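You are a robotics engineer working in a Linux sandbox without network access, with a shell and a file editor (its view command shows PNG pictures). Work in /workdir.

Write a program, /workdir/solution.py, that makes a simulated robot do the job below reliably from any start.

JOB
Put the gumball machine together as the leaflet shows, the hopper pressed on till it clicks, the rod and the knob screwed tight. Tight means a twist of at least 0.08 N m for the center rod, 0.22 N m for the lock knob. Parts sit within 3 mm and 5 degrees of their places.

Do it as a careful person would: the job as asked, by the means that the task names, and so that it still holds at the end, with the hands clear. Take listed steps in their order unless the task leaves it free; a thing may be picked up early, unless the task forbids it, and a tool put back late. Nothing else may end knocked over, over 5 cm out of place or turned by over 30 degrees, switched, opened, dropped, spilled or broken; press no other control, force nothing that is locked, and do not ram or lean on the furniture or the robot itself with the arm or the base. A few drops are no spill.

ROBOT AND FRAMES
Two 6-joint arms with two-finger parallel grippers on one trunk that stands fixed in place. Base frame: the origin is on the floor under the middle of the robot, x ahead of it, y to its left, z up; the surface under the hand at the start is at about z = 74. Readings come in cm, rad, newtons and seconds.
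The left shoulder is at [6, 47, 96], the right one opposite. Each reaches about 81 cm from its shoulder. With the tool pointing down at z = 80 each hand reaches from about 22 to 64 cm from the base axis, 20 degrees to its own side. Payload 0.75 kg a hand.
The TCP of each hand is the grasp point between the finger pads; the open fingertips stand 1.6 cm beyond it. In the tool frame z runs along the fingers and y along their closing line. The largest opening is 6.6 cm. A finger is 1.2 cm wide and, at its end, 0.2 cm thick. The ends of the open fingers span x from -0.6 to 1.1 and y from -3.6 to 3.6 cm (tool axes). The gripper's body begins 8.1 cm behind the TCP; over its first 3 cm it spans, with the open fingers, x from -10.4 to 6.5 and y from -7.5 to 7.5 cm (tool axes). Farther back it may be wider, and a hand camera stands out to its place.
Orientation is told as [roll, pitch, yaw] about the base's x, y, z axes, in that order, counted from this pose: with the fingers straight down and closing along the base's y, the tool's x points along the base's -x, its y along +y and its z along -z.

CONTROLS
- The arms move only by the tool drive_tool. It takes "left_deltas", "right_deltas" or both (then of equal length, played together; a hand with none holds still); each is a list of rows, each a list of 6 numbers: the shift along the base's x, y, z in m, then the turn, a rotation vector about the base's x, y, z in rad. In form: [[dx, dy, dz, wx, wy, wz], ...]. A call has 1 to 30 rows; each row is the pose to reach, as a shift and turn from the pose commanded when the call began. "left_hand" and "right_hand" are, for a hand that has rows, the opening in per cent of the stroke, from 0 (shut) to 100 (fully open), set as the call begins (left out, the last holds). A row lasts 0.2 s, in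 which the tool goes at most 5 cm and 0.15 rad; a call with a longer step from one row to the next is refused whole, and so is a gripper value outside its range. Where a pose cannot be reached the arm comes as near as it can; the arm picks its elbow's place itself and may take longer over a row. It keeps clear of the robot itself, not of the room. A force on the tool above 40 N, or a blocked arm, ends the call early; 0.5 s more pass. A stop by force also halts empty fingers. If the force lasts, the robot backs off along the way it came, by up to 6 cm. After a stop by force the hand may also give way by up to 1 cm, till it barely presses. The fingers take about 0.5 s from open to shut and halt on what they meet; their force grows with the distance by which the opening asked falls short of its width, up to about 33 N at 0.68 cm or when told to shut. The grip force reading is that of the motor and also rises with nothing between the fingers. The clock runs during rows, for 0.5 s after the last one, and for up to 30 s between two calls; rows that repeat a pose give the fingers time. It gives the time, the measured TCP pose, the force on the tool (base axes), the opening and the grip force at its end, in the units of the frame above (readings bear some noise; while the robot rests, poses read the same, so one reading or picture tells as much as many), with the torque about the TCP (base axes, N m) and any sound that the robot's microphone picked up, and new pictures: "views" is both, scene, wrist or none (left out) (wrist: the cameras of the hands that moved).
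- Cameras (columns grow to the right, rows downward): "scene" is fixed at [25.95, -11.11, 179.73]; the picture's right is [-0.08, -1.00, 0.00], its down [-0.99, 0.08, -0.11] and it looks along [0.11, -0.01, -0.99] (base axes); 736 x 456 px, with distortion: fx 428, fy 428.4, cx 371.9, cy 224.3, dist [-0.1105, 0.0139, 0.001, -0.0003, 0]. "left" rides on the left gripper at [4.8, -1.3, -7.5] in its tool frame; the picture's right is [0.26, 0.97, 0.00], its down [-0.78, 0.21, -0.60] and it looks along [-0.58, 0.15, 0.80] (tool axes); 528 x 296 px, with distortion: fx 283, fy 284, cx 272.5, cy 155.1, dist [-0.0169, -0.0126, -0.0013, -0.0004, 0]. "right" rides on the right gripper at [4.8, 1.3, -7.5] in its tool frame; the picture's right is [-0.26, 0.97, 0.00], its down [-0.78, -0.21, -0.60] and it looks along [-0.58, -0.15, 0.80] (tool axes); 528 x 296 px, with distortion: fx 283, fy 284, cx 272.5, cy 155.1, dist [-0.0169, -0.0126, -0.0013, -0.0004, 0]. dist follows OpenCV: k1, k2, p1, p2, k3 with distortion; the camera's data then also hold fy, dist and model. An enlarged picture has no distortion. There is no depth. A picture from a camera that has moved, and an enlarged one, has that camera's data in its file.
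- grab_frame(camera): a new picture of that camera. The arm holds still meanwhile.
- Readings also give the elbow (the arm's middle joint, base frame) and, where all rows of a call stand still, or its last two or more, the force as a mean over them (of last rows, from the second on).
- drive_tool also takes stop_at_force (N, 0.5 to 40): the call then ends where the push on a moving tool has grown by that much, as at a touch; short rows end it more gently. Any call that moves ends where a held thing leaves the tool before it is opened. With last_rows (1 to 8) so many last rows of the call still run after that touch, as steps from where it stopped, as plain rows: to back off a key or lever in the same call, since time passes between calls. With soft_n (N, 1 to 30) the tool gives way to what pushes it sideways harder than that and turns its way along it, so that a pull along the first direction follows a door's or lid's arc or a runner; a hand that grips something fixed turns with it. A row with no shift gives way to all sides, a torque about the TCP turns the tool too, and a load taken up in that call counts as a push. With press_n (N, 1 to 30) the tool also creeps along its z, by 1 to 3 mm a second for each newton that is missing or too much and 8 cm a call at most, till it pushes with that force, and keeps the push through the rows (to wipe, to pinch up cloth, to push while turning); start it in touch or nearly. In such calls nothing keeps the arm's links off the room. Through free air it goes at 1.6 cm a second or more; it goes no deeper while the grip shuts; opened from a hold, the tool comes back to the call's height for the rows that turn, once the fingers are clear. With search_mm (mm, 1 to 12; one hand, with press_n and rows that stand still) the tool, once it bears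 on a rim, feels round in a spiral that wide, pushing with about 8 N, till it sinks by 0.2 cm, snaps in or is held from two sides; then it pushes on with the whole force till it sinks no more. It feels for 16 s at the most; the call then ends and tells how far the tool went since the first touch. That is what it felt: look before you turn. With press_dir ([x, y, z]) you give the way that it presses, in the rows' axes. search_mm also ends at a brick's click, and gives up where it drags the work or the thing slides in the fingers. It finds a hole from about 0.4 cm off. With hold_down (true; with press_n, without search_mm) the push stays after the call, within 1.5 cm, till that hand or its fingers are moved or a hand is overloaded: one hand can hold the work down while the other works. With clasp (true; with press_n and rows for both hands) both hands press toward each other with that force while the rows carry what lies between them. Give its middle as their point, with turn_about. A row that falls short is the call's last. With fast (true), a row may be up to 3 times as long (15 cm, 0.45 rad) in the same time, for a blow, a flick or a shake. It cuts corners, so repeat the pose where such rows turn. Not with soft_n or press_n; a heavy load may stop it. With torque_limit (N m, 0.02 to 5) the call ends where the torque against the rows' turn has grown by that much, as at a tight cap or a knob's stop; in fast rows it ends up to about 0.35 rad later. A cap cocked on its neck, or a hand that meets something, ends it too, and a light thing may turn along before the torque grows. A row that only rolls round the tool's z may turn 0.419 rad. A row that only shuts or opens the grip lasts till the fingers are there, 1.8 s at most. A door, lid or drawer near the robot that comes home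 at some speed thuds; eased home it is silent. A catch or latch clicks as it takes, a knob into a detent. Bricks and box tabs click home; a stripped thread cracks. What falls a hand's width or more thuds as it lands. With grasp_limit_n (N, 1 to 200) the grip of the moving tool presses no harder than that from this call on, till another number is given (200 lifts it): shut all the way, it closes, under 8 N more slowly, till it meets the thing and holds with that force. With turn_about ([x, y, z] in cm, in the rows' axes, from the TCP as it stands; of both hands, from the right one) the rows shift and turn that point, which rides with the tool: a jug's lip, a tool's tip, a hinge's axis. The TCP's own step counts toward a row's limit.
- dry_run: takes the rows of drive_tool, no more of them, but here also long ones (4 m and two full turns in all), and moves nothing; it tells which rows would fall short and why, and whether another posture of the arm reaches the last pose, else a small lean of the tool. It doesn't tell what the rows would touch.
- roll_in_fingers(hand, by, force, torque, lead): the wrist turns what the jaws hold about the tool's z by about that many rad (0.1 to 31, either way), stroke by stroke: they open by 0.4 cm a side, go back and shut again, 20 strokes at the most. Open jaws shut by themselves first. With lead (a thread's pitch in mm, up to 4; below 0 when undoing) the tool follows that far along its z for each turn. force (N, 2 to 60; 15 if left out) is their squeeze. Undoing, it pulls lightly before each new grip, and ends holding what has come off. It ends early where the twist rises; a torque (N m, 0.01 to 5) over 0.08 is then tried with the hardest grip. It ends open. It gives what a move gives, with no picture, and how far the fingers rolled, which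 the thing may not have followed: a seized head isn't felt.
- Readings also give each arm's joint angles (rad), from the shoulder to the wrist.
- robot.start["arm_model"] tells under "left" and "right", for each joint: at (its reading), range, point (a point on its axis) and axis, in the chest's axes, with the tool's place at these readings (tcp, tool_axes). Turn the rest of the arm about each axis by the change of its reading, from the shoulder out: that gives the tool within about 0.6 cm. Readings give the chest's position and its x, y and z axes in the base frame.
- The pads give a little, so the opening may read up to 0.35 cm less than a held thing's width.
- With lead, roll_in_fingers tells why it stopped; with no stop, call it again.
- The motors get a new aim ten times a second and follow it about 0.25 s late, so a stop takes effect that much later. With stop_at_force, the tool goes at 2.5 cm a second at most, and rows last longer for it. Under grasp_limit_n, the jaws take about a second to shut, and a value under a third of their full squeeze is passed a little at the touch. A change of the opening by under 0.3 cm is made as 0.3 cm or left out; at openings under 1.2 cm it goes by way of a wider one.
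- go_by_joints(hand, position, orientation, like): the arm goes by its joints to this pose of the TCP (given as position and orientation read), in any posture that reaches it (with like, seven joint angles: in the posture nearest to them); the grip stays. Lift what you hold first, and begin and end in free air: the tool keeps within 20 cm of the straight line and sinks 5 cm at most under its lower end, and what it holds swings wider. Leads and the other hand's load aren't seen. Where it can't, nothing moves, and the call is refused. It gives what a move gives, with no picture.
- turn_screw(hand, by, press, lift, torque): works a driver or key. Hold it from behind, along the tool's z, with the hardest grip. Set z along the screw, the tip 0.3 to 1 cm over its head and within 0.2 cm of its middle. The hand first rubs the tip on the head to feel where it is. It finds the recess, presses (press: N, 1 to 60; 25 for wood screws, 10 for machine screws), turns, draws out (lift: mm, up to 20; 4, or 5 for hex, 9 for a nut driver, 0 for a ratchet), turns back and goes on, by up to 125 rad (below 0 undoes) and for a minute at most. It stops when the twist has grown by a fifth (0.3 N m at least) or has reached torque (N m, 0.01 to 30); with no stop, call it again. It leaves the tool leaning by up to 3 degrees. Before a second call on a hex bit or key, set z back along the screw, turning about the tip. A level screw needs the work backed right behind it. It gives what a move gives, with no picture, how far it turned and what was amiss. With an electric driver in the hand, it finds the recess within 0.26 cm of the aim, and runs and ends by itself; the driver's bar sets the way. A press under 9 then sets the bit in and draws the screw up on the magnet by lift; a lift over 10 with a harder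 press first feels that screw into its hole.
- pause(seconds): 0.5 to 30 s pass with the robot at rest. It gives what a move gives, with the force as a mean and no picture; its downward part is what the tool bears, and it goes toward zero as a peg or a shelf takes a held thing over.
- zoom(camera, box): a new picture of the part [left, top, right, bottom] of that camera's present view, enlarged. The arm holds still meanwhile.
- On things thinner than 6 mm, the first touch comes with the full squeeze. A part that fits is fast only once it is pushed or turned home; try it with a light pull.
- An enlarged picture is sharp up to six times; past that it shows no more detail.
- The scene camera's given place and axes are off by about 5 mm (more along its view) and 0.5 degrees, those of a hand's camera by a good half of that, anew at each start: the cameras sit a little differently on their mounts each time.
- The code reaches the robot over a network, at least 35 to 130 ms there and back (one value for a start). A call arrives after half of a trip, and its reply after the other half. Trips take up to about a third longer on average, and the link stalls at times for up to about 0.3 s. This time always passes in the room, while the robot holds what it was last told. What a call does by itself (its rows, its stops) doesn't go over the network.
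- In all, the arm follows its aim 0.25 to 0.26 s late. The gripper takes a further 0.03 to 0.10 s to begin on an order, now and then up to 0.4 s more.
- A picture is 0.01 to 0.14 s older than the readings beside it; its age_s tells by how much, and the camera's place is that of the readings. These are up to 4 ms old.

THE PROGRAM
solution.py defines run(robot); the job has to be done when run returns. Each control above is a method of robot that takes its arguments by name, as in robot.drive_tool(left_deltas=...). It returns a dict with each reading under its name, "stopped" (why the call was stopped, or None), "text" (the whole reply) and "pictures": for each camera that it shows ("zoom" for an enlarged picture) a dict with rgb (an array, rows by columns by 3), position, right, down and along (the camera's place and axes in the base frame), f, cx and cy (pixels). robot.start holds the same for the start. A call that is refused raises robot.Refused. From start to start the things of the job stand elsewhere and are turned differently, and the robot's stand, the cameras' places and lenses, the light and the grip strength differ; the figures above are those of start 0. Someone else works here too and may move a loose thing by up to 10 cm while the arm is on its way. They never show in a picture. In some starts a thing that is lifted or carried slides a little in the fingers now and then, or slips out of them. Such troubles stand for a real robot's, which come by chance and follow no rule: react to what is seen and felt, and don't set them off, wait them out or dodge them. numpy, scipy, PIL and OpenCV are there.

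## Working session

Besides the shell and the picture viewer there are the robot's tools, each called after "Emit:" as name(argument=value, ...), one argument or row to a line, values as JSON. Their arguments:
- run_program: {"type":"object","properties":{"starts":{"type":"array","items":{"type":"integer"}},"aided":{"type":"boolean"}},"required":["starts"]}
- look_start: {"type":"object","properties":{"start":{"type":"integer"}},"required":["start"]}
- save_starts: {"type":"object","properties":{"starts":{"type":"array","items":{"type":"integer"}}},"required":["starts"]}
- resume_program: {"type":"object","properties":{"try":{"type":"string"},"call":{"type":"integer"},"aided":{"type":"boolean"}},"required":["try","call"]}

Start 0 reads:
clock: 0.0
left_position: [34.33, 8.5, 99.36]
left_orientation: [0.012, 0.009, -0.002]
left_ft_force: [-0.3, 0.1, -0.2]
left_moment: [-0.05, 0.03, -0.03]
left_gripper_width: 6.6
left_gripper_force: 0.1
left_joint angles: [0.935, 0.438, 0.0, 1.176, 0.0, 1.541, 0.934]
left_elbow: [16.7, 32.41, 120.58]
right_position: [32.44, -14.2, 102.57]
right_orientation: [-0.007, 0.005, 0.002]
right_ft_force: [-0.7, -0.1, -0.7]
right_moment: [-0.02, 0.02, 0.0]
right_gripper_width: 6.6
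right_gripper_force: 0.1
right_joint angles: [0.892, 0.218, 0.0, 1.4, 0.002, 1.532, 0.89]
right_elbow: [13.7, -37.4, 123.99]
chest position: [-0.02, -0.01, 96.01]
chest axes: [[1.0, 0.0, 0.0], [0.0, 1.0, 0.0], [0.0, 0.0, 1.0]]
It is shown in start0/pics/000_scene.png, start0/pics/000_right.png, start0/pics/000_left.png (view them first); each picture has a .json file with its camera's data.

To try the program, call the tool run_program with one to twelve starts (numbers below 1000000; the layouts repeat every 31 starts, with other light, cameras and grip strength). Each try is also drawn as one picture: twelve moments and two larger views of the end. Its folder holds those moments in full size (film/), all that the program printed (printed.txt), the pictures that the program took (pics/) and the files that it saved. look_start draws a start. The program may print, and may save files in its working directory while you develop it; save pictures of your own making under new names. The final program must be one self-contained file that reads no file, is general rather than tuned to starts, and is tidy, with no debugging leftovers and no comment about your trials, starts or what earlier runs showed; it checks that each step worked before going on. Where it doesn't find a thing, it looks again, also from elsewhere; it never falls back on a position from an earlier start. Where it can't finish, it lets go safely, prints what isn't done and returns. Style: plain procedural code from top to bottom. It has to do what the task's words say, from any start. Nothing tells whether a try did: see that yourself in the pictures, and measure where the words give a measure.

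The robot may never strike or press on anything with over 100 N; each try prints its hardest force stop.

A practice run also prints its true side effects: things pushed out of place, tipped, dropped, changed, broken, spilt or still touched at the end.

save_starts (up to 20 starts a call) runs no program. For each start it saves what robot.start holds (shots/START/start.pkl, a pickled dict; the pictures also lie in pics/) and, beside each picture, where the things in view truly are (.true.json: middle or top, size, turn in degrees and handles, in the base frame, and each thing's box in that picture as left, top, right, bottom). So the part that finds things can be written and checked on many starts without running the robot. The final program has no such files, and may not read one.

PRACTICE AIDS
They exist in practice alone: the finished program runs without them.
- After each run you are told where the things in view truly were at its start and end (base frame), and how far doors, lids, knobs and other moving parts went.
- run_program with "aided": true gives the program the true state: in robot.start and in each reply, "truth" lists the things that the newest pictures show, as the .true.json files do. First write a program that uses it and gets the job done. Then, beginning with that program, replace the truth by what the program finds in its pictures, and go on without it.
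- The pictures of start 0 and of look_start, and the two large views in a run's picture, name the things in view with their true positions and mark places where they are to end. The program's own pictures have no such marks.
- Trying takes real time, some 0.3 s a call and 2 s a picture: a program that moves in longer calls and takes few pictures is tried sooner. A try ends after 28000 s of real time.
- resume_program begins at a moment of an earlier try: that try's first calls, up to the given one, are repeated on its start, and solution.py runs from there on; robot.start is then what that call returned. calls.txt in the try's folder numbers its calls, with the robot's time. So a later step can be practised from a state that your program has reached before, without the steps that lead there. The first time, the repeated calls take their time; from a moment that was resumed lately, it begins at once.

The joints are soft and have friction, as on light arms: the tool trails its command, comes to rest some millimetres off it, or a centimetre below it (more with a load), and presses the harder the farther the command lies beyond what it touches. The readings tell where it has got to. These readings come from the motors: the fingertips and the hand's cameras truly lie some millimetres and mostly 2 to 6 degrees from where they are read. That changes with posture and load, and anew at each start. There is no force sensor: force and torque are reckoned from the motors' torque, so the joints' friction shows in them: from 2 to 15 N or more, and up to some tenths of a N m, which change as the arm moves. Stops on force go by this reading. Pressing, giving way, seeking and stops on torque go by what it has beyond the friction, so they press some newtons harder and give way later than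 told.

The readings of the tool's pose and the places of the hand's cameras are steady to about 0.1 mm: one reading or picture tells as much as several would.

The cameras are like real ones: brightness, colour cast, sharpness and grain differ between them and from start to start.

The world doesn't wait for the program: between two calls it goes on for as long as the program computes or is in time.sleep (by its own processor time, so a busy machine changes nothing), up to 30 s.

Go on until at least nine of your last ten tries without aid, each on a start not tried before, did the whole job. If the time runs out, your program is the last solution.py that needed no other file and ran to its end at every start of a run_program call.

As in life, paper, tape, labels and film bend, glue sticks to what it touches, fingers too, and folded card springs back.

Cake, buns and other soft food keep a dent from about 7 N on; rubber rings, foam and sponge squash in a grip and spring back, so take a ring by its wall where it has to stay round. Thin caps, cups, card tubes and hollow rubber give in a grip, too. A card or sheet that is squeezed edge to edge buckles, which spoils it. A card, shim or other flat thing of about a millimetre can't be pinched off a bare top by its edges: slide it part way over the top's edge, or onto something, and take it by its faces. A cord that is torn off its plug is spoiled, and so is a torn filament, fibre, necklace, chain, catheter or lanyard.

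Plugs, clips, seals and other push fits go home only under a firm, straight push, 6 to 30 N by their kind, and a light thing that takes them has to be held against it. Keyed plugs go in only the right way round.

```bash
cd /workdir; ls -laR . | head -50; nproc; free -g; python3 -c "import cv2, scipy, numpy; print(cv2.__version__, scipy.__version__, numpy.__version__)"; pip list 2>/dev/null
```

```text
.:
total 16
drwxr-xr-x  4 agent agent 4096 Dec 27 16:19 .
drwxr-xr-x 22 root  root  4096 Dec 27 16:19 ..
drwxr-xr-x  2 agent agent 4096 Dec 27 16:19 pics
drwxr-xr-x  3 agent agent 4096 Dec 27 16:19 start0

./pics:
total 8
drwxr-xr-x 2 agent agent 4096 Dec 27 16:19 .
drwxr-xr-x 4 agent agent 4096 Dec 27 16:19 ..

./start0:
total 12
drwxr-xr-x 3 agent agent 4096 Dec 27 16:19 .
drwxr-xr-x 4 agent agent 4096 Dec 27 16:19 ..
drwxr-xr-x 2 agent agent 4096 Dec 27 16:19 pics

./start0/pics:
total 884
drwxr-xr-x 2 agent agent   4096 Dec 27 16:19 .
drwxr-xr-x 3 agent agent   4096 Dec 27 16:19 ..
-rw-r--r-- 1 agent agent    275 Jan  1  1970 000_left.json
-rw-r--r-- 1 agent agent 198333 Jan  1  1970 000_left.png
-rw-r--r-- 1 agent agent    278 Jan  1  1970 000_right.json
-rw-r--r-- 1 agent agent 201206 Jan  1  1970 000_right.png
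-rw-r--r-- 1 agent agent    275 Jan  1  1970 000_scene.json
-rw-r--r-- 1 agent agent 477137 Jan  1  1970 000_scene.png
2
               total        used        free      shared  buff/cache   available
Mem:               3           0           3           0           0           3
Swap:              0           0           0
4.12.0 1.16.1 2.3.5
```

View /workdir/start0/pics/000_scene.png

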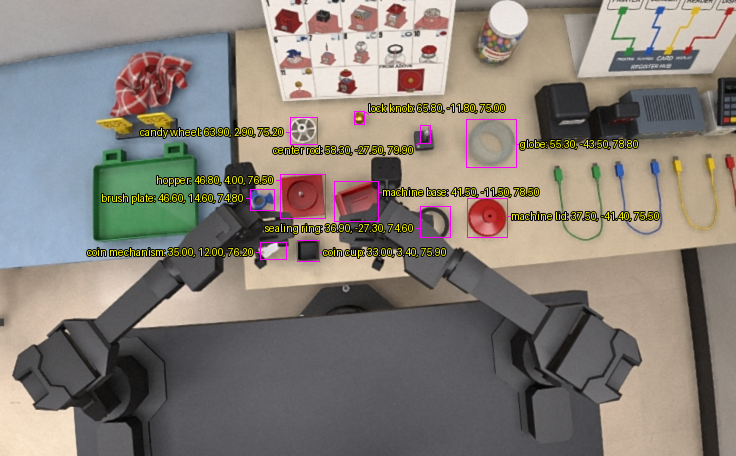

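View /workdir/start0/pics/000_right.png

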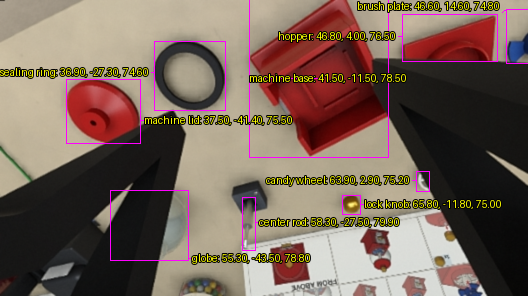

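View /workdir/start0/pics/000_left.png

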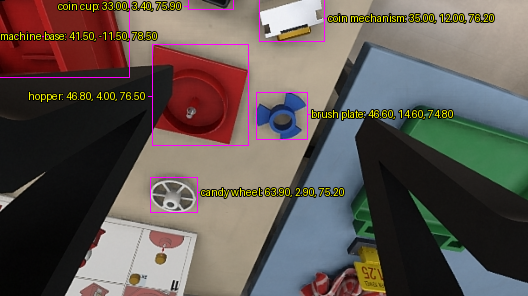

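Emit:
save_starts(
  starts=[0,1,2,3,4,5,6,7,8,9,10,11,12,13,14,15,16,17,18,19],
)

```text
shots/0: start.pkl, pics/000_scene.true.json, pics/000_right.true.json, pics/000_left.true.json
shots/1: start.pkl, pics/000_scene.true.json, pics/000_right.true.json, pics/000_left.true.json
shots/2: start.pkl, pics/000_scene.true.json, pics/000_right.true.json, pics/000_left.true.json
shots/3: start.pkl, pics/000_scene.true.json, pics/000_right.true.json, pics/000_left.true.json
shots/4: start.pkl, pics/000_scene.true.json, pics/000_right.true.json, pics/000_left.true.json
shots/5: start.pkl, pics/000_scene.true.json, pics/000_right.true.json, pics/000_left.true.json
shots/6: start.pkl, pics/000_scene.true.json, pics/000_right.true.json, pics/000_left.true.json
shots/7: start.pkl, pics/000_scene.true.json, pics/000_right.true.json, pics/000_left.true.json
shots/8: start.pkl, pics/000_scene.true.json, pics/000_right.true.json, pics/000_left.true.json
shots/9: start.pkl, pics/000_scene.true.json, pics/000_right.true.json, pics/000_left.true.json
shots/10: start.pkl, pics/000_scene.true.json, pics/000_right.true.json, pics/000_left.true.json
shots/11: start.pkl, pics/000_scene.true.json, pics/000_right.true.json, pics/000_left.true.json
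shots/12: start.pkl, pics/000_scene.true.json, pics/000_right.true.json, pics/000_left.true.json
shots/13: start.pkl, pics/000_scene.true.json, pics/000_right.true.json, pics/000_left.true.json
shots/14: start.pkl, pics/000_scene.true.json, pics/000_right.true.json, pics/000_left.true.json
shots/15: start.pkl, pics/000_scene.true.json, pics/000_right.true.json, pics/000_left.true.json
shots/16: start.pkl, pics/000_scene.true.json, pics/000_right.true.json, pics/000_left.true.json
shots/17: start.pkl, pics/000_scene.true.json, pics/000_right.true.json, pics/000_left.true.json
shots/18: start.pkl, pics/000_scene.true.json, pics/000_right.true.json, pics/000_left.true.json
shots/19: start.pkl, pics/000_scene.true.json, pics/000_right.true.json, pics/000_left.true.json
```

```bash
cd /workdir; cat start0/pics/*.json; ls -R shots | head -30; ls pics | head
```

```text
{"position": [29.61, 7.23, 106.79], "right": [-0.2548, 0.9669, 0.0134], "down": [0.7806, 0.1975, 0.5931], "along": [0.5708, 0.1616, -0.805], "f": 283.0, "cx": 272.5, "cy": 155.1, "fy": 284.0, "dist": [-0.0169, -0.0126, -0.0013, -0.0004, 0], "model": "radial", "age_s": 0.025}{"position": [27.61, -12.93, 110.06], "right": [0.2535, 0.9673, -0.008], "down": [0.7795, -0.1993, 0.5938], "along": [0.5728, -0.1567, -0.8045], "f": 283.0, "cx": 272.5, "cy": 155.1, "fy": 284.0, "dist": [-0.0169, -0.0126, -0.0013, -0.0004, 0], "model": "radial", "age_s": 0.02}{"position": [25.95, -11.11, 179.73], "right": [-0.0809, -0.9967, 0.0], "down": [-0.9904, 0.0804, -0.1124], "along": [0.112, -0.0091, -0.9937], "f": 428.0, "cx": 371.9, "cy": 224.3, "fy": 428.4, "dist": [-0.1105, 0.0139, 0.001, -0.0003, 0], "model": "radial", "age_s": 0.056}shots:
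0
1
10
11
12
13
14
15
16
17
18
19
2
3
4
5
6
7
8
9

shots/0:
pics
start.pkl

shots/0/pics:
000_left.json
000_left.png
000_left.true.json
```

Emit:
save_starts(
  starts=[20,21,22,23,24,25,26,27,28,29,30],
)

```text
shots/20: start.pkl, pics/000_scene.true.json, pics/000_right.true.json, pics/000_left.true.json
shots/21: start.pkl, pics/000_scene.true.json, pics/000_right.true.json, pics/000_left.true.json
shots/22: start.pkl, pics/000_scene.true.json, pics/000_right.true.json, pics/000_left.true.json
shots/23: start.pkl, pics/000_scene.true.json, pics/000_right.true.json, pics/000_left.true.json
shots/24: start.pkl, pics/000_scene.true.json, pics/000_right.true.json, pics/000_left.true.json
shots/25: start.pkl, pics/000_scene.true.json, pics/000_right.true.json, pics/000_left.true.json
shots/26: start.pkl, pics/000_scene.true.json, pics/000_right.true.json, pics/000_left.true.json
shots/27: start.pkl, pics/000_scene.true.json, pics/000_right.true.json, pics/000_left.true.json
shots/28: start.pkl, pics/000_scene.true.json, pics/000_right.true.json, pics/000_left.true.json
shots/29: start.pkl, pics/000_scene.true.json, pics/000_right.true.json, pics/000_left.true.json
shots/30: start.pkl, pics/000_scene.true.json, pics/000_right.true.json, pics/000_left.true.json
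```

```bash
cd /workdir; cat shots/0/pics/000_scene.true.json; echo; python3 -c "
import pickle
d=pickle.load(open('shots/0/start.pkl','rb'))
for k,v in d.items():
    if k=='pictures':
        for c,p in v.items(): print(c,{a:(b if a!='rgb' else b.shape) for a,b in p.items()})
    else: print(k,':',v)
"
```

```text
{"time_s": 0.0, "things": [{"name": "machine base", "centre": [41.5, -11.5, 78.5], "size": [12.8, 12.8, 9.0], "yaw": 14.0, "tilt": 0, "foot_top_z": [74.0, 83.0], "box": [334, 181, 378, 221]}, {"name": "coin cup", "centre": [33.0, 3.4, 75.9], "size": [5.0, 4.8, 3.8], "yaw": -93.0, "tilt": 0, "foot_top_z": [74.0, 77.8], "box": [297, 240, 319, 261]}, {"name": "coin mechanism", "centre": [35.0, 12.0, 76.2], "size": [5.6, 3.7, 4.5], "yaw": 121.0, "tilt": 0, "foot_top_z": [74.0, 78.5], "box": [260, 242, 286, 259]}, {"name": "candy wheel", "centre": [63.9, 2.9, 75.2], "size": [6.8, 6.8, 2.5], "yaw": 34.0, "tilt": 0, "foot_top_z": [74.0, 76.5], "box": [290, 117, 317, 144]}, {"name": "brush plate", "centre": [46.6, 14.6, 74.8], "size": [6.8, 6.3, 1.6], "yaw": 11.0, "tilt": 0, "foot_top_z": [74.0, 75.6], "box": [250, 189, 274, 210]}, {"name": "globe", "centre": [55.3, -43.5, 78.8], "size": [11.9, 11.9, 9.6], "yaw": -126.0, "tilt": 0, "foot_top_z": [74.0, 83.6], "box": [466, 119, 516, 167]}, {"name": "sealing ring", "centre": [36.9, -27.3, 74.6], "size": [8.8, 8.8, 1.2], "yaw": 117.0, "tilt": 0, "foot_top_z": [74.0, 75.2], "box": [420, 206, 450, 237]}, {"name": "machine lid", "centre": [37.5, -41.4, 75.5], "size": [9.7, 9.7, 3.1], "yaw": 103.0, "tilt": 0, "foot_top_z": [74.0, 77.1], "box": [467, 198, 507, 237]}, {"name": "hopper", "centre": [46.8, 4.0, 76.5], "size": [10.4, 10.4, 5.0], "yaw": -90.0, "tilt": 0, "foot_top_z": [74.0, 79.0], "box": [280, 174, 325, 218]},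 {"name": "center rod", "centre": [58.3, -27.5, 79.9], "size": [1.6, 1.6, 11.0], "yaw": 90.0, "tilt": 0, "foot_top_z": [74.4, 85.4], "box": [420, 125, 430, 143]}, {"name": "lock knob", "centre": [65.8, -11.8, 75.0], "size": [2.8, 2.8, 2.1], "yaw": 93.0, "tilt": 0, "foot_top_z": [74.0, 76.1], "box": [354, 111, 364, 124]}]}
stopped : None
text : clock: 0.0
left_position: [34.33, 8.5, 99.36]
left_orientation: [0.012, 0.009, -0.002]
left_ft_force: [-0.3, 0.1, -0.2]
left_moment: [-0.05, 0.03, -0.03]
left_gripper_width: 6.6
left_gripper_force: 0.1
left_joint angles: [0.935, 0.438, 0.0, 1.176, 0.0, 1.541, 0.934]
left_elbow: [16.7, 32.41, 120.58]
right_position: [32.44, -14.2, 102.57]
right_orientation: [-0.007, 0.005, 0.002]
right_ft_force: [-0.7, -0.1, -0.7]
right_moment: [-0.02, 0.02, 0.0]
right_gripper_width: 6.6
right_gripper_force: 0.1
right_joint angles: [0.892, 0.218, 0.0, 1.4, 0.002, 1.532, 0.89]
right_elbow: [13.7, -37.4, 123.99]
chest position: [-0.02, -0.01, 96.01]
chest axes: [[1.0, 0.0, 0.0], [0.0, 1.0, 0.0], [0.0, 0.0, 1.0]]
clock : 0.0
left_position : [34.33, 8.5, 99.36]
left_orientation : [0.012, 0.009, -0.002]
left_ft_force : [-0.3, 0.1, -0.2]
left_moment : [-0.05, 0.03, -0.03]
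left_gripper_width : 6.6
left_gripper_force : 0.1
left_joint angles : [0.935, 0.438, 0.0, 1.176, 0.0, 1.541, 0.934]
left_elbow : [16.7, 32.41, 120.58]
right_position : [32.44, -14.2, 102.57]
right_orientation : [-0.007, 0.005, 0.002]
right_ft_force : [-0.7, -0.1, -0.7]
right_moment : [-0.02, 0.02, 0.0]
right_gripper_width : 6.6
right_gripper_force : 0.1
right_joint angles : [0.892, 0.218, 0.0, 1.4, 0.002, 1.532, 0.89]
right_elbow : [13.7, -37.4, 123.99]
chest position : [-0.02, -0.01, 96.01]
chest axes : [[1.0, 0.0, 0.0], [0.0, 1.0, 0.0], [0.0, 0.0, 1.0]]
scene {'position': array([ 25.95, -11.11, 179.73]), 'right': array([-0.0809, -0.9967,  0.    ]), 'down': array([-0.9904,  0.0804, -0.1124]), 'along': array([ 0.112 , -0.0091, -0.9937]), 'f': 428.0, 'cx': 371.9, 'cy': 224.3, 'fy': 428.4, 'dist': array([-0.1105,  0.0139,  0.001 , -0.0003,  0.    ]), 'model': 'radial', 'age_s': 0.056, 'rgb': (456, 736, 3)}
right {'position': array([ 27.61, -12.93, 110.06]), 'right': array([ 0.2535,  0.9673, -0.008 ]), 'down': array([ 0.7795, -0.1993,  0.5938]), 'along': array([ 0.5728, -0.1567, -0.8045]), 'f': 283.0, 'cx': 272.5, 'cy': 155.1, 'fy': 284.0, 'dist': array([-0.0169, -0.0126, -0.0013, -0.0004,  0.    ]), 'model': 'radial', 'age_s': 0.02, 'rgb': (296, 528, 3)}
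left {'position': array([ 29.61,   7.23, 106.79]), 'right': array([-0.2548,  0.9669,  0.0134]), 'down': array([0.7806, 0.1975, 0.5931]), 'along': array([ 0.5708,  0.1616, -0.805 ]), 'f': 283.0, 'cx': 272.5, 'cy': 155.1, 'fy': 284.0, 'dist': array([-0.0169, -0.0126, -0.0013, -0.0004,  0.    ]), 'model': 'radial', 'age_s': 0.025, 'rgb': (296, 528, 3)}
arm_model : {'left': {'at': [0.93602, 0.43825, 0.0, 1.1767, -0.00017, 1.54182, 0.93358], 'range': [[-3.05433, 3.05433], [-1.81514, 1.22173], [0.0, 0.0], [0.03491, 3.10669], [-3.05433, 3.05433], [-1.8326, 2.19911], [-3.05433, 3.05433]], 'point': [[6.0, 47.0, -4.81], [6.0, 47.0, 0.0], [6.0, 47.0, 0.0], [16.75, 32.41, 24.64], [28.6, 16.32, 23.75], [34.52, 8.28, 23.31], [34.43, 8.41, 12.84]], 'axis': [[0.0, 0.0, -1.0], [0.8052, 0.593, 0.0], [0.0, 0.0, 0.0], [0.8052, 0.593, 0.0], [-0.5924, 0.8044, 0.0442], [0.8052, 0.593, 0.0002], [0.0088, -0.0124, 0.9999]], 'slides': [False, False, False, False, False, False, False], 'tcp': [34.35, 8.52, 3.34], 'tool_axes': [[-1.0, 0.0016, 0.0081], [0.0017, 0.9999, 0.0123], [-0.008, 0.0124, -0.9999]]}, 'right': {'at': [0.89204, 0.21904, 0.0, 1.4001, 0.00122, 1.53188, 0.88925], 'range': [[-3.05433, 3.05433], [-1.81514, 1.22173], [0.0, 0.0], [0.03491, 3.10669], [-3.05433, 3.05433], [-1.8326, 2.19911], [-3.05433, 3.05433]], 'point': [[6.0, -47.0, -4.8], [6.0, -47.0, 0.0], [6.0, -47.0, 0.0], [13.74, -37.4, 27.99], [26.28, -21.85, 27.02], [32.56, -14.08, 26.54], [32.48, -14.15, 16.07]], 'axis': [[0.0, 0.0, 1.0], [-0.7783, 0.6278, 0.0], [0.0, 0.0, 0.0], [-0.7783, 0.6278, 0.0], [0.6271, 0.7774, -0.0483], [-0.7783, 0.6279, 0.0012], [-0.0068, -0.0065, -1.0]], 'slides': [False, False, False, False, False, False, False], 'tcp': [32.43, -14.21, 6.57], 'tool_axes': [[-1.0, -0.0019, 0.0061], [-0.0019, 1.0, -0.0065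], [-0.006, -0.0065, -1.0]]}}
```

```bash
cd /workdir; cat > /tmp/lay.py <<'E'
import json
for s in range(31):
    t=json.load(open(f'shots/{s}/pics/000_scene.true.json'))['things']
    import pickle
    d=pickle.load(open(f'shots/{s}/start.pkl','rb'))
    print(s, d['left_position'], d['right_position'], d['chest position'], d['pictures']['scene']['position'], d['arm_model']['left']['point'][1])
    print('   ', '; '.join(f"{x['name'].split()[-1]} {x['centre'][0]:.0f},{x['centre'][1]:.0f},{x['foot_top_z'][0]:.1f} y{x['yaw']:.0f}" + (f" T{x['tilt']}" if x['tilt'] else '') for x in t))
E
python3 /tmp/lay.py
python3 - <<'E'
from PIL import Image
for k in range(4):
    W=Image.new('RGB',(736*2,456*4))
    for i in range(8):
        s=k*8+i
        if s>30: break
        W.paste(Image.open(f'/workdir/shots/{s}/pics/000_scene.png'),((i%2)*736,(i//2)*456))
    W.save(f'/tmp/m{k}.png')
E
```

```text
0 [34.33, 8.5, 99.36] [32.44, -14.2, 102.57] [-0.02, -0.01, 96.01] [ 25.95 -11.11 179.73] [6.0, 47.0, 0.0]
    base 42,-12,74.0 y14; cup 33,3,74.0 y-93; mechanism 35,12,74.0 y121; wheel 64,3,74.0 y34; plate 47,15,74.0 y11; globe 55,-44,74.0 y-126; ring 37,-27,74.0 y117; lid 38,-41,74.0 y103; hopper 47,4,74.0 y-90; rod 58,-28,74.4 y90; knob 66,-12,74.0 y93
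1 [33.01, 12.78, 100.28] [30.28, -74.03, 102.68] [-0.03, -0.01, 96.01] [  8.21 -23.65 184.72] [6.0, 47.0, 0.0]Traceback (most recent call last):
  File "/tmp/lay.py", line 7, in <module>
    print('   ', '; '.join(f"{x['name'].split()[-1]} {x['centre'][0]:.0f},{x['centre'][1]:.0f},{x['foot_top_z'][0]:.1f} y{x['yaw']:.0f}" + (f" T{x['tilt']}" if x['tilt'] else '') for x in t))
                 ~~~~~~~~~^^^^^^^^^^^^^^^^^^^^^^^^^^^^^^^^^^^^^^^^^^^^^^^^^^^^^^^^^^^^^^^^^^^^^^^^^^^^^^^^^^^^^^^^^^^^^^^^^^^^^^^^^^^^^^^^^^^^^^^^^^^^^^^^^^^^^^^^^^^^^^^^^^^^^^^^^^^^^^^^^^^^
  File "/tmp/lay.py", line 7, in <genexpr>
    print('   ', '; '.join(f"{x['name'].split()[-1]} {x['centre'][0]:.0f},{x['centre'][1]:.0f},{x['foot_top_z'][0]:.1f} y{x['yaw']:.0f}" + (f" T{x['tilt']}" if x['tilt'] else '') for x in t))
                                                                                                ~^^^^^^^^^^^^^^
KeyError: 'foot_top_z'
```

View /tmp/m0.png

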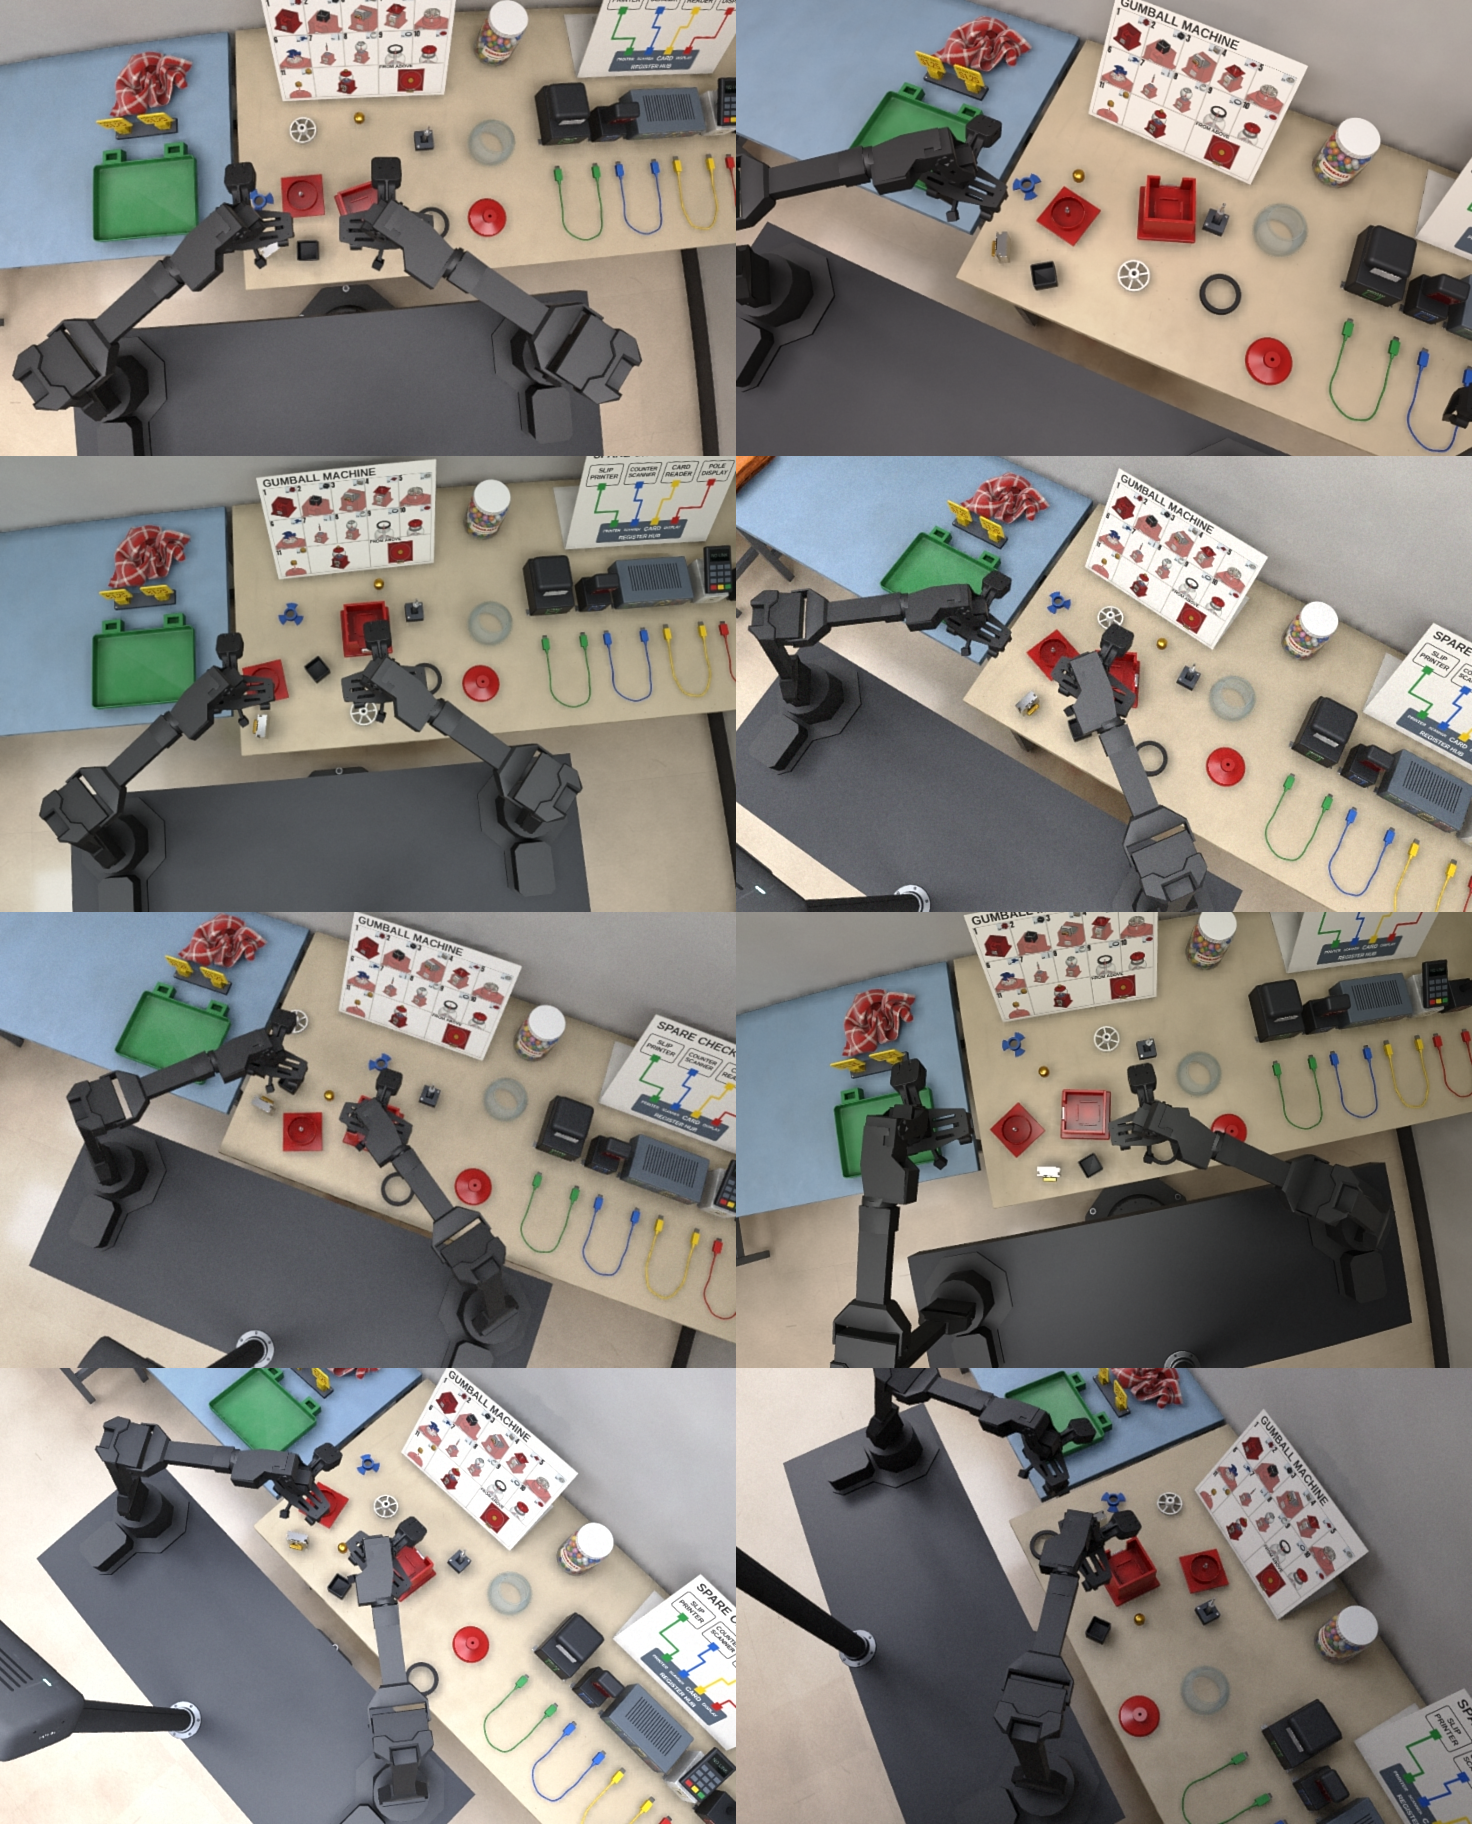

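```bash
cd /workdir; cat > /tmp/lay.py <<'E'
import json,pickle
for s in range(31):
    T={}
    for c in ['scene','left','right']:
        for x in json.load(open(f'shots/{s}/pics/000_{c}.true.json'))['things']:
            if 'foot_top_z' in x: T[x['name']]=x
            elif s<3: print('   ?',x)
    d=pickle.load(open(f'shots/{s}/start.pkl','rb'))
    print(s, d['left_position'], d['right_position'], d['pictures']['scene']['position'])
    print('   ', '; '.join(f"{x['name'].split()[-1]} {x['centre'][0]:.0f},{x['centre'][1]:.0f} y{x['yaw']:.0f}" + (f" T{x['tilt']}" if x['tilt'] else '') for n,x in sorted(T.items())), set(x['foot_top_z'][0] for x in T.values()))
E
python3 /tmp/lay.py
```

```text
0 [34.33, 8.5, 99.36] [32.44, -14.2, 102.57] [ 25.95 -11.11 179.73]
    plate 47,15 y11; wheel 64,3 y34; rod 58,-28 y90; cup 33,3 y-93; mechanism 35,12 y121; globe 55,-44 y-126; hopper 47,4 y-90; knob 66,-12 y93; base 42,-12 y14; lid 38,-41 y103; ring 37,-27 y117 {74.0, 74.4}
   ? {'name': 'green lead', 'centre': [36.0, -66.5, 74.3], 'corners': [[31.7, -62.4, 74.2], [30.8, -70.2, 74.2], [44.5, -71.7, 74.6], [44.5, -61.3, 74.6]], 'top_z': 74.6, 'box': [592, 339, 657, 422]}
   ? {'name': 'green lead', 'centre': [36.0, -66.5, 74.3], 'corners': [[31.7, -62.4, 74.2], [30.8, -70.2, 74.2], [44.5, -71.7, 74.6], [44.5, -61.3, 74.6]], 'top_z': 74.6}
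   ? {'name': 'green lead', 'centre': [36.0, -66.5, 74.3], 'corners': [[31.7, -62.4, 74.2], [30.8, -70.2, 74.2], [44.5, -71.7, 74.6], [44.5, -61.3, 74.6]], 'top_z': 74.6, 'box': [281, -5, 372, 123]}
1 [33.01, 12.78, 100.28] [30.28, -74.03, 102.68] [  8.21 -23.65 184.72]
    plug 47,-78 y-90 T90; plate 50,15 y-168; wheel 40,-15 y-57; rod 58,-28 y90; cup 32,2 y124; mechanism 34,13 y-155; globe 60,-41 y96; plug 47,-61 y-90 T90; tray 52,44 y-90; hopper 47,3 y-12; knob 57,5 y159; base 56,-17 y109; lid 34,-48 y-90; ring 44,-34 y-118 {74.0, 74.4}
2 [33.43, 11.79, 103.02] [31.32, -16.57, 109.73] [ 13.52 -13.43 215.26]
    plate 61,5 y-38; wheel 33,-12 y154; rod 58,-28 y90; cup 45,-1 y34; mechanism 32,14 y171; globe 52,-46 y-19; hopper 43,13 y-172; knob 67,-19 y130; base 54,-14 y-90; lid 38,-43 y179; ring 40,-28 y140 {74.0, 74.4}
3 [33.06, 12.72, 101.52] [31.47, -16.19, 109.68] [  5.37 -32.57 209.79]
    plate 61,13 y21; wheel 63,-2 y83; rod 58,-28 y90; cup 33,-10 y50; mechanism 32,4 y-15; globe 58,-40 y2; hopper 47,6 y70; knob 64,-17 y-56; base 48,-11 y25; lid 43,-46 y-1; ring 35,-29 y126 {74.0, 74.4}
4 [38.66, 15.98, 97.13] [33.89, -9.84, 97.15] [  8.74 -18.57 218.51]
    plate 57,-2 y-161; wheel 61,24 y15; rod 53,-18 y90; cup 44,19 y-11; mechanism 36,23 y83; globe 58,-36 y-154; leaflet 78,-7 y-90; hopper 33,11 y112; knob 44,8 y-59; base 40,-6 y-90; lid 35,-36 y-19; ring 27,-18 y-87 {74.0, 74.4}
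5 [41.61, 36.03, 106.91] [35.36, -0.22, 97.01] [ 31.76   8.14 178.58]
    plate 66,27 y-68; wheel 63,2 y122; rod 58,-8 y90; cup 31,12 y19; mechanism 31,23 y-103; globe 49,-19 y-72; tray 52,64 y-90; hopper 44,30 y33; knob 58,20 y-109; base 44,11 y168; lid 33,-25 y-75; ring 32,-7 y12 {74.0, 74.4}
6 [33.17, 12.5, 104.09] [33.46, -11.49, 104.84] [ 12.21 -32.06 212.05]
    plate 61,21 y149; wheel 55,8 y154; rod 58,-18 y90; cup 30,-0 y-167; mechanism 30,17 y-58; globe 60,-33 y0; hopper 43,20 y-165; knob 38,7 y91; base 46,-9 y84; lid 44,-35 y75; ring 29,-33 y146 {74.0, 74.4}
7 [34.36, 8.53, 103.13] [32.05, -15.08, 103.39] [ 15.49 -57.02 207.06]
    plate 53,12 y90; wheel 66,4 y86; rod 58,-28 y90; cup 32,-19 y37; mechanism 45,8 y177; globe 47,-44 y-177; hopper 64,-17 y167; knob 42,-21 y57; base 45,-9 y-180; lid 31,-42 y-152; ring 31,8 y131 {74.0, 74.4}
8 [34.55, 7.68, 97.02] [35.34, -22.28, 107.82] [ 13.22 -22.16 214.92]
    plate 54,9 y17; wheel 64,-5 y-75; rod 58,-28 y90; cup 36,-7 y-178; mechanism 29,11 y-101; globe 56,-44 y139; hopper 42,9 y164; knob 61,-14 y-14; base 47,-16 y-91; lid 39,-42 y56; ring 32,-24 y-44 {74.0, 74.4}
9 [26.29, 12.32, 107.03] [37.6, -18.35, 99.64] [ 27.87  -5.75 180.03]
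    plate 32,7 y143; wheel 49,-20 y44; rod 58,-18 y90; cup 60,-9 y-154; mechanism 33,16 y90; globe 57,-39 y159; plug 47,-51 y-90 T90; hopper 51,14 y-143; knob 30,-1 y-97; base 47,-5 y-80; lid 35,-32 y-160; ring 35,-19 y-99 {74.0, 74.4}
10 [34.43, 8.04, 97.1] [35.39, -22.29, 106.71] [ 25.41 -18.97 179.06]
    plate 65,9 y66; wheel 46,-33 y45; rod 58,-28 y90; cup 31,-4 y-55; mechanism 62,-13 y101; globe 60,-42 y-175; hopper 38,9 y-29; knob 41,-5 y33; base 46,-16 y-90; lid 44,-47 y150; ring 30,-24 y-12 {74.0, 74.4}
11 [33.38, 25.22, 105.73] [37.99, -64.21, 102.5] [ 12.83   3.31 190.31]
    plug 47,-58 y-90 T90; plate 51,30 y-34; wheel 28,7 y23; rod 58,-8 y90; cup 51,-3 y115; mechanism 42,1 y-80; globe 58,-28 y-49; plug 47,-41 y-90 T90; hopper 35,23 y6; knob 39,9 y-87; base 50,15 y-102; lid 36,-33 y22; ring 30,-14 y129 {74.0, 74.4}
12 [34.25, 8.92, 97.09] [35.9, -21.37, 106.72] [ -4.13   4.8  211.48]
    plate 60,-14 y105; wheel 58,-1 y-72; rod 58,-28 y90; cup 31,-17 y142; mechanism 34,9 y19; globe 50,-50 y140; hopper 64,18 y-134; knob 34,-5 y137; base 46,-14 y-95; lid 46,-31 y94; ring 30,-33 y118 {74.0, 74.4}
13 [34.1, 9.65, 104.31] [36.04, -28.72, 101.02] [ 22.11 -16.02 182.46]
    plate 52,4 y-111; wheel 36,-10 y79; rod 53,-28 y90; cup 50,14 y56; mechanism 31,14 y9; globe 51,-46 y-148; plug 42,-61 y-90 T90; hopper 36,3 y163; knob 37,-23 y148; base 53,-14 y-86; lid 34,-38 y124; ring 26,-23 y-44 {74.0, 74.4}
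14 [34.35, 8.49, 97.15] [38.95, -25.3, 105.26] [  4.06 -21.31 172.25]
    plate 31,8 y-119; wheel 55,-3 y-179; rod 53,-28 y90; cup 30,-5 y-166; mechanism 56,13 y172; globe 49,-43 y-112; tray 47,44 y-90; leaflet 72,-19 y-95; hopper 43,6 y-9; knob 41,-4 y20; base 50,-16 y4; lid 30,-43 y48; ring 32,-25 y46 {74.0, 74.4}
15 [25.99, 12.96, 109.36] [33.98, -9.83, 101.0] [ -0.72  25.   210.17]
    plate 57,1 y140; wheel 49,12 y-124; rod 53,-12 y90; cup 30,13 y-75; mechanism 53,24 y-67; globe 58,-30 y-39; plug 42,-46 y-90 T90; hopper 38,26 y-9; base 43,-2 y-91; lid 30,-37 y-32; ring 28,-6 y-106 {74.0, 74.4}
16 [37.31, 24.35, 105.77] [37.63, -64.44, 95.76] [ 26.18   4.31 190.16]
    plug 47,-63 y-90 T90; plate 65,25 y65; wheel 61,-1 y-82; rod 58,-12 y90; cup 63,10 y-146; mechanism 32,26 y110; globe 64,-24 y-61; plug 47,-46 y-90 T90; hopper 46,23 y63; knob 28,5 y-46; base 45,6 y111; lid 38,-34 y19; ring 37,-16 y21 {74.0, 74.4}
17 [35.75, 21.68, 104.57] [34.52, -7.6, 99.52] [ -1.64   3.63 209.28]
    plate 58,14 y-88; wheel 57,-9 y137; rod 53,-18 y90; cup 46,24 y33; mechanism 34,24 y-17; globe 48,-32 y175; leaflet 76,-6 y-95; hopper 45,11 y169; knob 55,6 y2; base 41,-9 y-105; lid 31,-34 y-12; ring 30,8 y-7 {74.0, 74.4}
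18 [32.62, 13.65, 103.0] [27.54, -8.99, 106.17] [ 17.81 -22.3  183.26]
    plate 68,24 y55; wheel 64,-7 y-119; rod 58,-18 y90; cup 42,6 y9; mechanism 40,15 y-156; globe 51,-30 y161; hopper 54,16 y0; knob 31,3 y-176; base 46,-12 y147; lid 35,-41 y54; ring 29,-16 y46 {74.0, 74.4}
19 [35.29, 2.23, 97.07] [29.47, -19.69, 110.11] [ 10.59  16.73 211.13]
    plate 63,-9 y-133; wheel 65,8 y70; rod 58,-22 y90; cup 32,-1 y87; mechanism 32,-13 y98; globe 63,-39 y70; hopper 46,8 y-110; knob 45,-28 y-102; base 47,-10 y173; lid 41,-38 y-70; ring 31,-24 y-134 {74.0, 74.4}
20 [34.04, 9.89, 103.4] [38.08, -17.09, 97.17] [ -5.97 -23.66 208.5 ]
    plate 58,18 y61; wheel 50,7 y113; rod 53,-22 y90; cup 28,-15 y9; mechanism 31,18 y-166; globe 56,-34 y-151; leaflet 77,-9 y-91; hopper 56,-8 y-169; knob 33,3 y15; base 41,-13 y-89; lid 37,-42 y64; ring 36,-28 y-7 {74.0, 74.4}
21 [26.02, 12.9, 107.23] [38.97, -15.15, 97.25] [ 16.47 -22.58 178.13]
    plate 63,22 y74; wheel 60,-6 y-123; rod 58,-18 y90; cup 46,25 y-16; mechanism 31,18 y-1; globe 61,-31 y169; plug 47,-51 y-90 T90; leaflet 81,-8 y-91; hopper 44,14 y-79; knob 64,10 y-34; base 42,-2 y109; lid 42,-32 y-143; ring 33,-17 y89 {74.0, 74.4}
22 [35.54, 28.77, 105.76] [27.68, -8.64, 107.19] [ 15.88  17.45 175.94]
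    plate 64,20 y48; wheel 57,-9 y54; rod 53,-18 y90; cup 29,15 y105; mechanism 34,23 y-72; globe 55,-33 y93; tray 47,54 y-90; hopper 47,16 y-92; knob 31,5 y-159; base 43,-2 y-89; lid 32,-32 y-137; flag 64,49 y-90; ring 28,-9 y19 {74.0, 74.4}
23 [32.58, 13.98, 101.74] [31.86, -72.69, 106.01] [  4.6  -34.16 186.85]
    plug 47,-68 y-90 T90; plate 59,20 y173; wheel 56,5 y74; rod 58,-18 y90; cup 30,17 y40; mechanism 32,-3 y101; globe 53,-32 y-37; plug 47,-51 y-90 T90; hopper 41,14 y4; knob 59,-8 y14; base 48,-10 y-96; lid 34,-30 y-75; ring 32,-14 y-50 {74.0, 74.4}
24 [33.16, 12.5, 103.65] [31.4, -16.48, 105.12] [ 22.67  -7.19 179.19]
    plate 56,19 y90; wheel 29,20 y30; rod 53,-18 y90; cup 33,-25 y119; mechanism 44,17 y-133; globe 54,-37 y161; hopper 35,4 y-105; knob 28,-14 y-3; base 41,-12 y5; lid 34,-38 y13; ring 49,2 y179 {74.0, 74.4}
25 [37.59, 18.48, 101.25] [30.69, -17.72, 110.0] [  9.42  -8.05 173.8 ]
    plate 67,22 y158; wheel 41,4 y170; rod 63,-18 y90; cup 52,0 y-141; mechanism 36,-8 y64; globe 63,-33 y10; hopper 42,17 y-161; knob 55,9 y118; base 54,-16 y172; lid 41,-37 y-175; ring 38,-23 y97 {74.0, 74.4}
26 [34.66, 7.12, 97.17] [31.0, -17.13, 105.39] [  6.69 -48.4  206.23]
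    plate 57,11 y133; wheel 58,-19 y-176; rod 53,-28 y90; cup 53,-11 y-97; mechanism 34,14 y169; globe 44,-43 y-62; hopper 38,4 y-83; knob 47,-14 y-178; base 34,-12 y173; lid 28,-34 y176; ring 42,-26 y16 {74.0, 74.4}
27 [27.18, 10.22, 107.85] [39.36, -14.09, 97.14] [ 30.7   24.22 174.94]
    plate 30,6 y7; wheel 54,24 y-14; rod 58,-18 y90; cup 39,14 y7; mechanism 51,14 y-105; globe 57,-33 y-25; plug 47,-51 y-90 T90; hopper 60,-8 y-177; knob 59,6 y65; base 46,-6 y-90; lid 40,-27 y94; ring 32,-12 y-54 {74.0, 74.4}
28 [43.85, 29.95, 100.38] [34.77, -6.34, 97.15] [ 10.94  19.49 176.37]
    plate 50,18 y-29; wheel 61,24 y-74; rod 53,-12 y90; cup 46,29 y5; mechanism 34,29 y-112; globe 56,-32 y178; tray 47,60 y-90; leaflet 76,-4 y-92; hopper 29,16 y-177; knob 61,-6 y-119; base 50,1 y-96; lid 38,-33 y26; flag 64,54 y-90; ring 34,-0 y101 {74.0, 74.4}
29 [32.22, 14.82, 100.95] [34.3, -8.75, 99.45] [ 28.67  -2.09 182.52]
    plate 64,16 y-171; wheel 55,-2 y19; rod 58,-18 y90; cup 36,21 y145; mechanism 55,7 y10; globe 56,-37 y156; hopper 50,27 y-146; knob 30,-13 y174; base 36,5 y-83; lid 33,-35 y-167; ring 48,-16 y99 {74.0, 74.4}
30 [26.48, 11.91, 107.82] [36.38, -20.68, 104.36] [ 24.17  12.13 177.03]
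    plate 63,-10 y79; wheel 44,16 y95; rod 58,-18 y90; cup 37,24 y77; mechanism 32,6 y-60; globe 62,-28 y180; plug 47,-51 y-90 T90; hopper 57,18 y29; knob 43,-13 y35; base 47,2 y-6; lid 38,-23 y70; ring 33,-10 y89 {74.0, 74.4}
```

```bash
cd /workdir; cat > solution.py <<'E'
import numpy as np
from PIL import Image
def run(robot):
    r=robot.drive_tool(left_deltas=[[0,0.03*i,0.005*i,0,0,0] for i in range(1,11)], right_deltas=[[0,-0.045*i,0.005*i,0,0,0] for i in range(1,11)], views="both")
    print(r['text'])
    print(r.keys())
    k=0
    for box in [[340,0,580,190],[345,0,465,75],[440,20,560,95],[345,45,465,120],[440,70,560,145],[345,85,465,160],[440,110,560,185],
                [240,160,360,235],[240,220,360,295],[380,165,500,240],[350,240,470,315],[460,190,580,265],[450,260,570,390]]:
        z=robot.zoom(camera='scene',box=box)
        p=z['pictures']['zoom']
        print({a:(b if a!='rgb' else b.shape) for a,b in p.items()})
    print(z['text'])
E
```

```text
(no output)
```

Emit:
run_program(
  starts=[1],
)

```text
start 1: the program ran to its end; ended at 3 s after 14 calls; force stops 0; side effects: none; picture: runs/003_start1/film.png
truly, at the start (base frame, cm): machine base middle [56.2, -16.9, 78.5], turned 109.0 degrees; coin cup middle [32.3, 1.8, 75.9], turned 124.0 degrees; coin mechanism middle [34.1, 13.3, 76.2], turned -155.0 degrees; candy wheel middle [40.1, -15.4, 75.2], turned -57.0 degrees; brush plate middle [50.2, 15.3, 74.8], turned -168.0 degrees; globe middle [60.4, -40.7, 78.8], turned 96.0 degrees; sealing ring middle [43.5, -33.8, 74.6], turned -118.0 degrees; machine lid middle [34.2, -47.6, 75.5], turned -90.0 degrees; hopper middle [47.2, 3.1, 76.5], turned -12.0 degrees; center rod middle [58.3, -27.5, 79.9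], turned 90.0 degrees; lock knob middle [57.1, 5.1, 75.0], turned 159.0 degrees; green lead middle [36.0, -66.5, 74.3]; green plug middle [46.7, -71.7, 74.6], turned -90.0 degrees; blue plug middle [46.8, -78.3, 74.6], turned -90.0 degrees; green plug middle [46.7, -61.3, 74.6], turned -90.0 degrees; green tray middle [51.6, 44.5, 75.4], turned -90.0 degrees
truly, at the end (base frame, cm): machine base middle [56.2, -16.9, 78.5], turned 109.0 degrees; coin cup middle [32.3, 1.8, 75.9], turned 124.0 degrees; coin mechanism middle [34.1, 13.3, 76.2], turned -155.0 degrees; candy wheel middle [40.1, -15.4, 75.2], turned -57.0 degrees; brush plate middle [50.2, 15.3, 74.8], turned -168.0 degrees; globe middle [60.4, -40.7, 78.8], turned 96.0 degrees; sealing ring middle [43.5, -33.8, 74.6], turned -118.0 degrees; machine lid middle [34.2, -47.6, 75.5], turned -90.0 degrees; hopper middle [47.2, 3.1, 76.5], turned -12.0 degrees; center rod middle [58.3, -27.5, 79.9], turned 90.0 degrees; lock knob middle [57.1, 5.1, 75.0], turned 159.0 degrees; blue plug middle [46.8, -78.3, 74.6], turned -90.0 degrees; green tray middle [51.6, 44.5, 75.4], turned -90.0 degrees; green plug middle [46.7, -71.7, 74.6], turned -90.0 degrees; green lead middle [36.0, -66.5, 74.3]; price flag middle [68.8, 39.0, 78.8], turned -90.0 degrees
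3665, -0.3638]), 'along': array([ 0.3345,  0.1431, -0.9315]), 'f': 3146.4, 'cx': 170.3, 'cy': 1068.0, 'age_s': 0.04, 'rgb': (454, 736, 3)}
{'position': array([  8.21, -23.65, 184.72]), 'right': array([ 0.3934, -0.9194,  0.    ]), 'down': array([-0.8564, -0.3665, -0.3638]), 'along': array([ 0.3345,  0.1431, -0.9315]), 'f': 3107.4, 'cx': -388.0, 'cy': 914.9, 'age_s': 0.029, 'rgb': (454, 736, 3)}
{'position': array([  8.21, -23.65, 184.72]), 'right': array([ 0.3934, -0.9194,  0.    ]), 'down': array([-0.8564, -0.3665, -0.3638]), 'along': array([ 0.3345,  0.1431, -0.9315]), 'f': 3190.1, 'cx': 168.5, 'cy': 836.6, 'age_s': 0.052, 'rgb': (454, 736, 3)}
{'position': array([  8.21, -23.65, 184.72]), 'right': array([ 0.3934, -0.9194,  0.    ]), 'down': array([-0.8564, -0.3665, -0.3638]), 'along': array([ 0.3345,  0.1431, -0.9315]), 'f': 3160.9, 'cx': -397.9, 'cy': 686.2, 'age_s': 0.032, 'rgb': (454, 736, 3)}
{'position': array([  8.21, -23.65, 184.72]), 'right': array([ 0.3934, -0.9194,  0.    ]), 'down': array([-0.8564, -0.3665, -0.3638]), 'along': array([ 0.3345,  0.1431, -0.9315]), 'f': 3231.3, 'cx': 803.9, 'cy': 389.8, 'age_s': 0.048, 'rgb': (454, 736, 3)}
{'position': array([  8.21, -23.65, 184.72]), 'right': array([ 0.3934, -0.9194,  0.    ]), 'down': array([-0.8564, -0.3665, -0.3638]), 'along': array([ 0.3345,  0.1431, -0.9315]), 'f': 3231.3, 'cx': 803.7, 'cy': 26.0, 'age_s': 0.038, 'rgb': (454, 736, 3)}
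{'position': array([  8.21, -23.65, 184.72]), 'right': array([ 0.3934, -0.9194,  0.    ]), 'down': array([-0.8564, -0.3665, -0.3638]), 'along': array([ 0.3345,  0.1431, -0.9315]), 'f': 3231.3, 'cx': -45.2, 'cy': 359.5, 'age_s': 0.051, 'rgb': (454, 736, 3)}
{'position': array([  8.21, -23.65, 184.72]), 'right': array([ 0.3934, -0.9194,  0.    ]), 'down': array([-0.8564, -0.3665, -0.3638]), 'along': array([ 0.3345,  0.1431, -0.9315]), 'f': 3231.3, 'cx': 136.7, 'cy': -94.4, 'age_s': 0.027, 'rgb': (454, 736, 3)}
{'position': array([  8.21, -23.65, 184.72]), 'right': array([ 0.3934, -0.9194,  0.    ]), 'down': array([-0.8564, -0.3665, -0.3638]), 'along': array([ 0.3345,  0.1431, -0.9315]), 'f': 3197.5, 'cx': -526.1, 'cy': 208.1, 'age_s': 0.04, 'rgb': (454, 736, 3)}
{'position': array([  8.21, -23.65, 184.72]), 'right': array([ 0.3934, -0.9194,  0.    ]), 'down': array([-0.8564, -0.3665, -0.3638]), 'along': array([ 0.3345,  0.1431, -0.9315]), 'f': 1820.5, 'cx': -109.8, 'cy': -121.4, 'age_s': 0.03, 'rgb': (454, 736, 3)}
3.39 times; it has an f, cx and cy of its own
```

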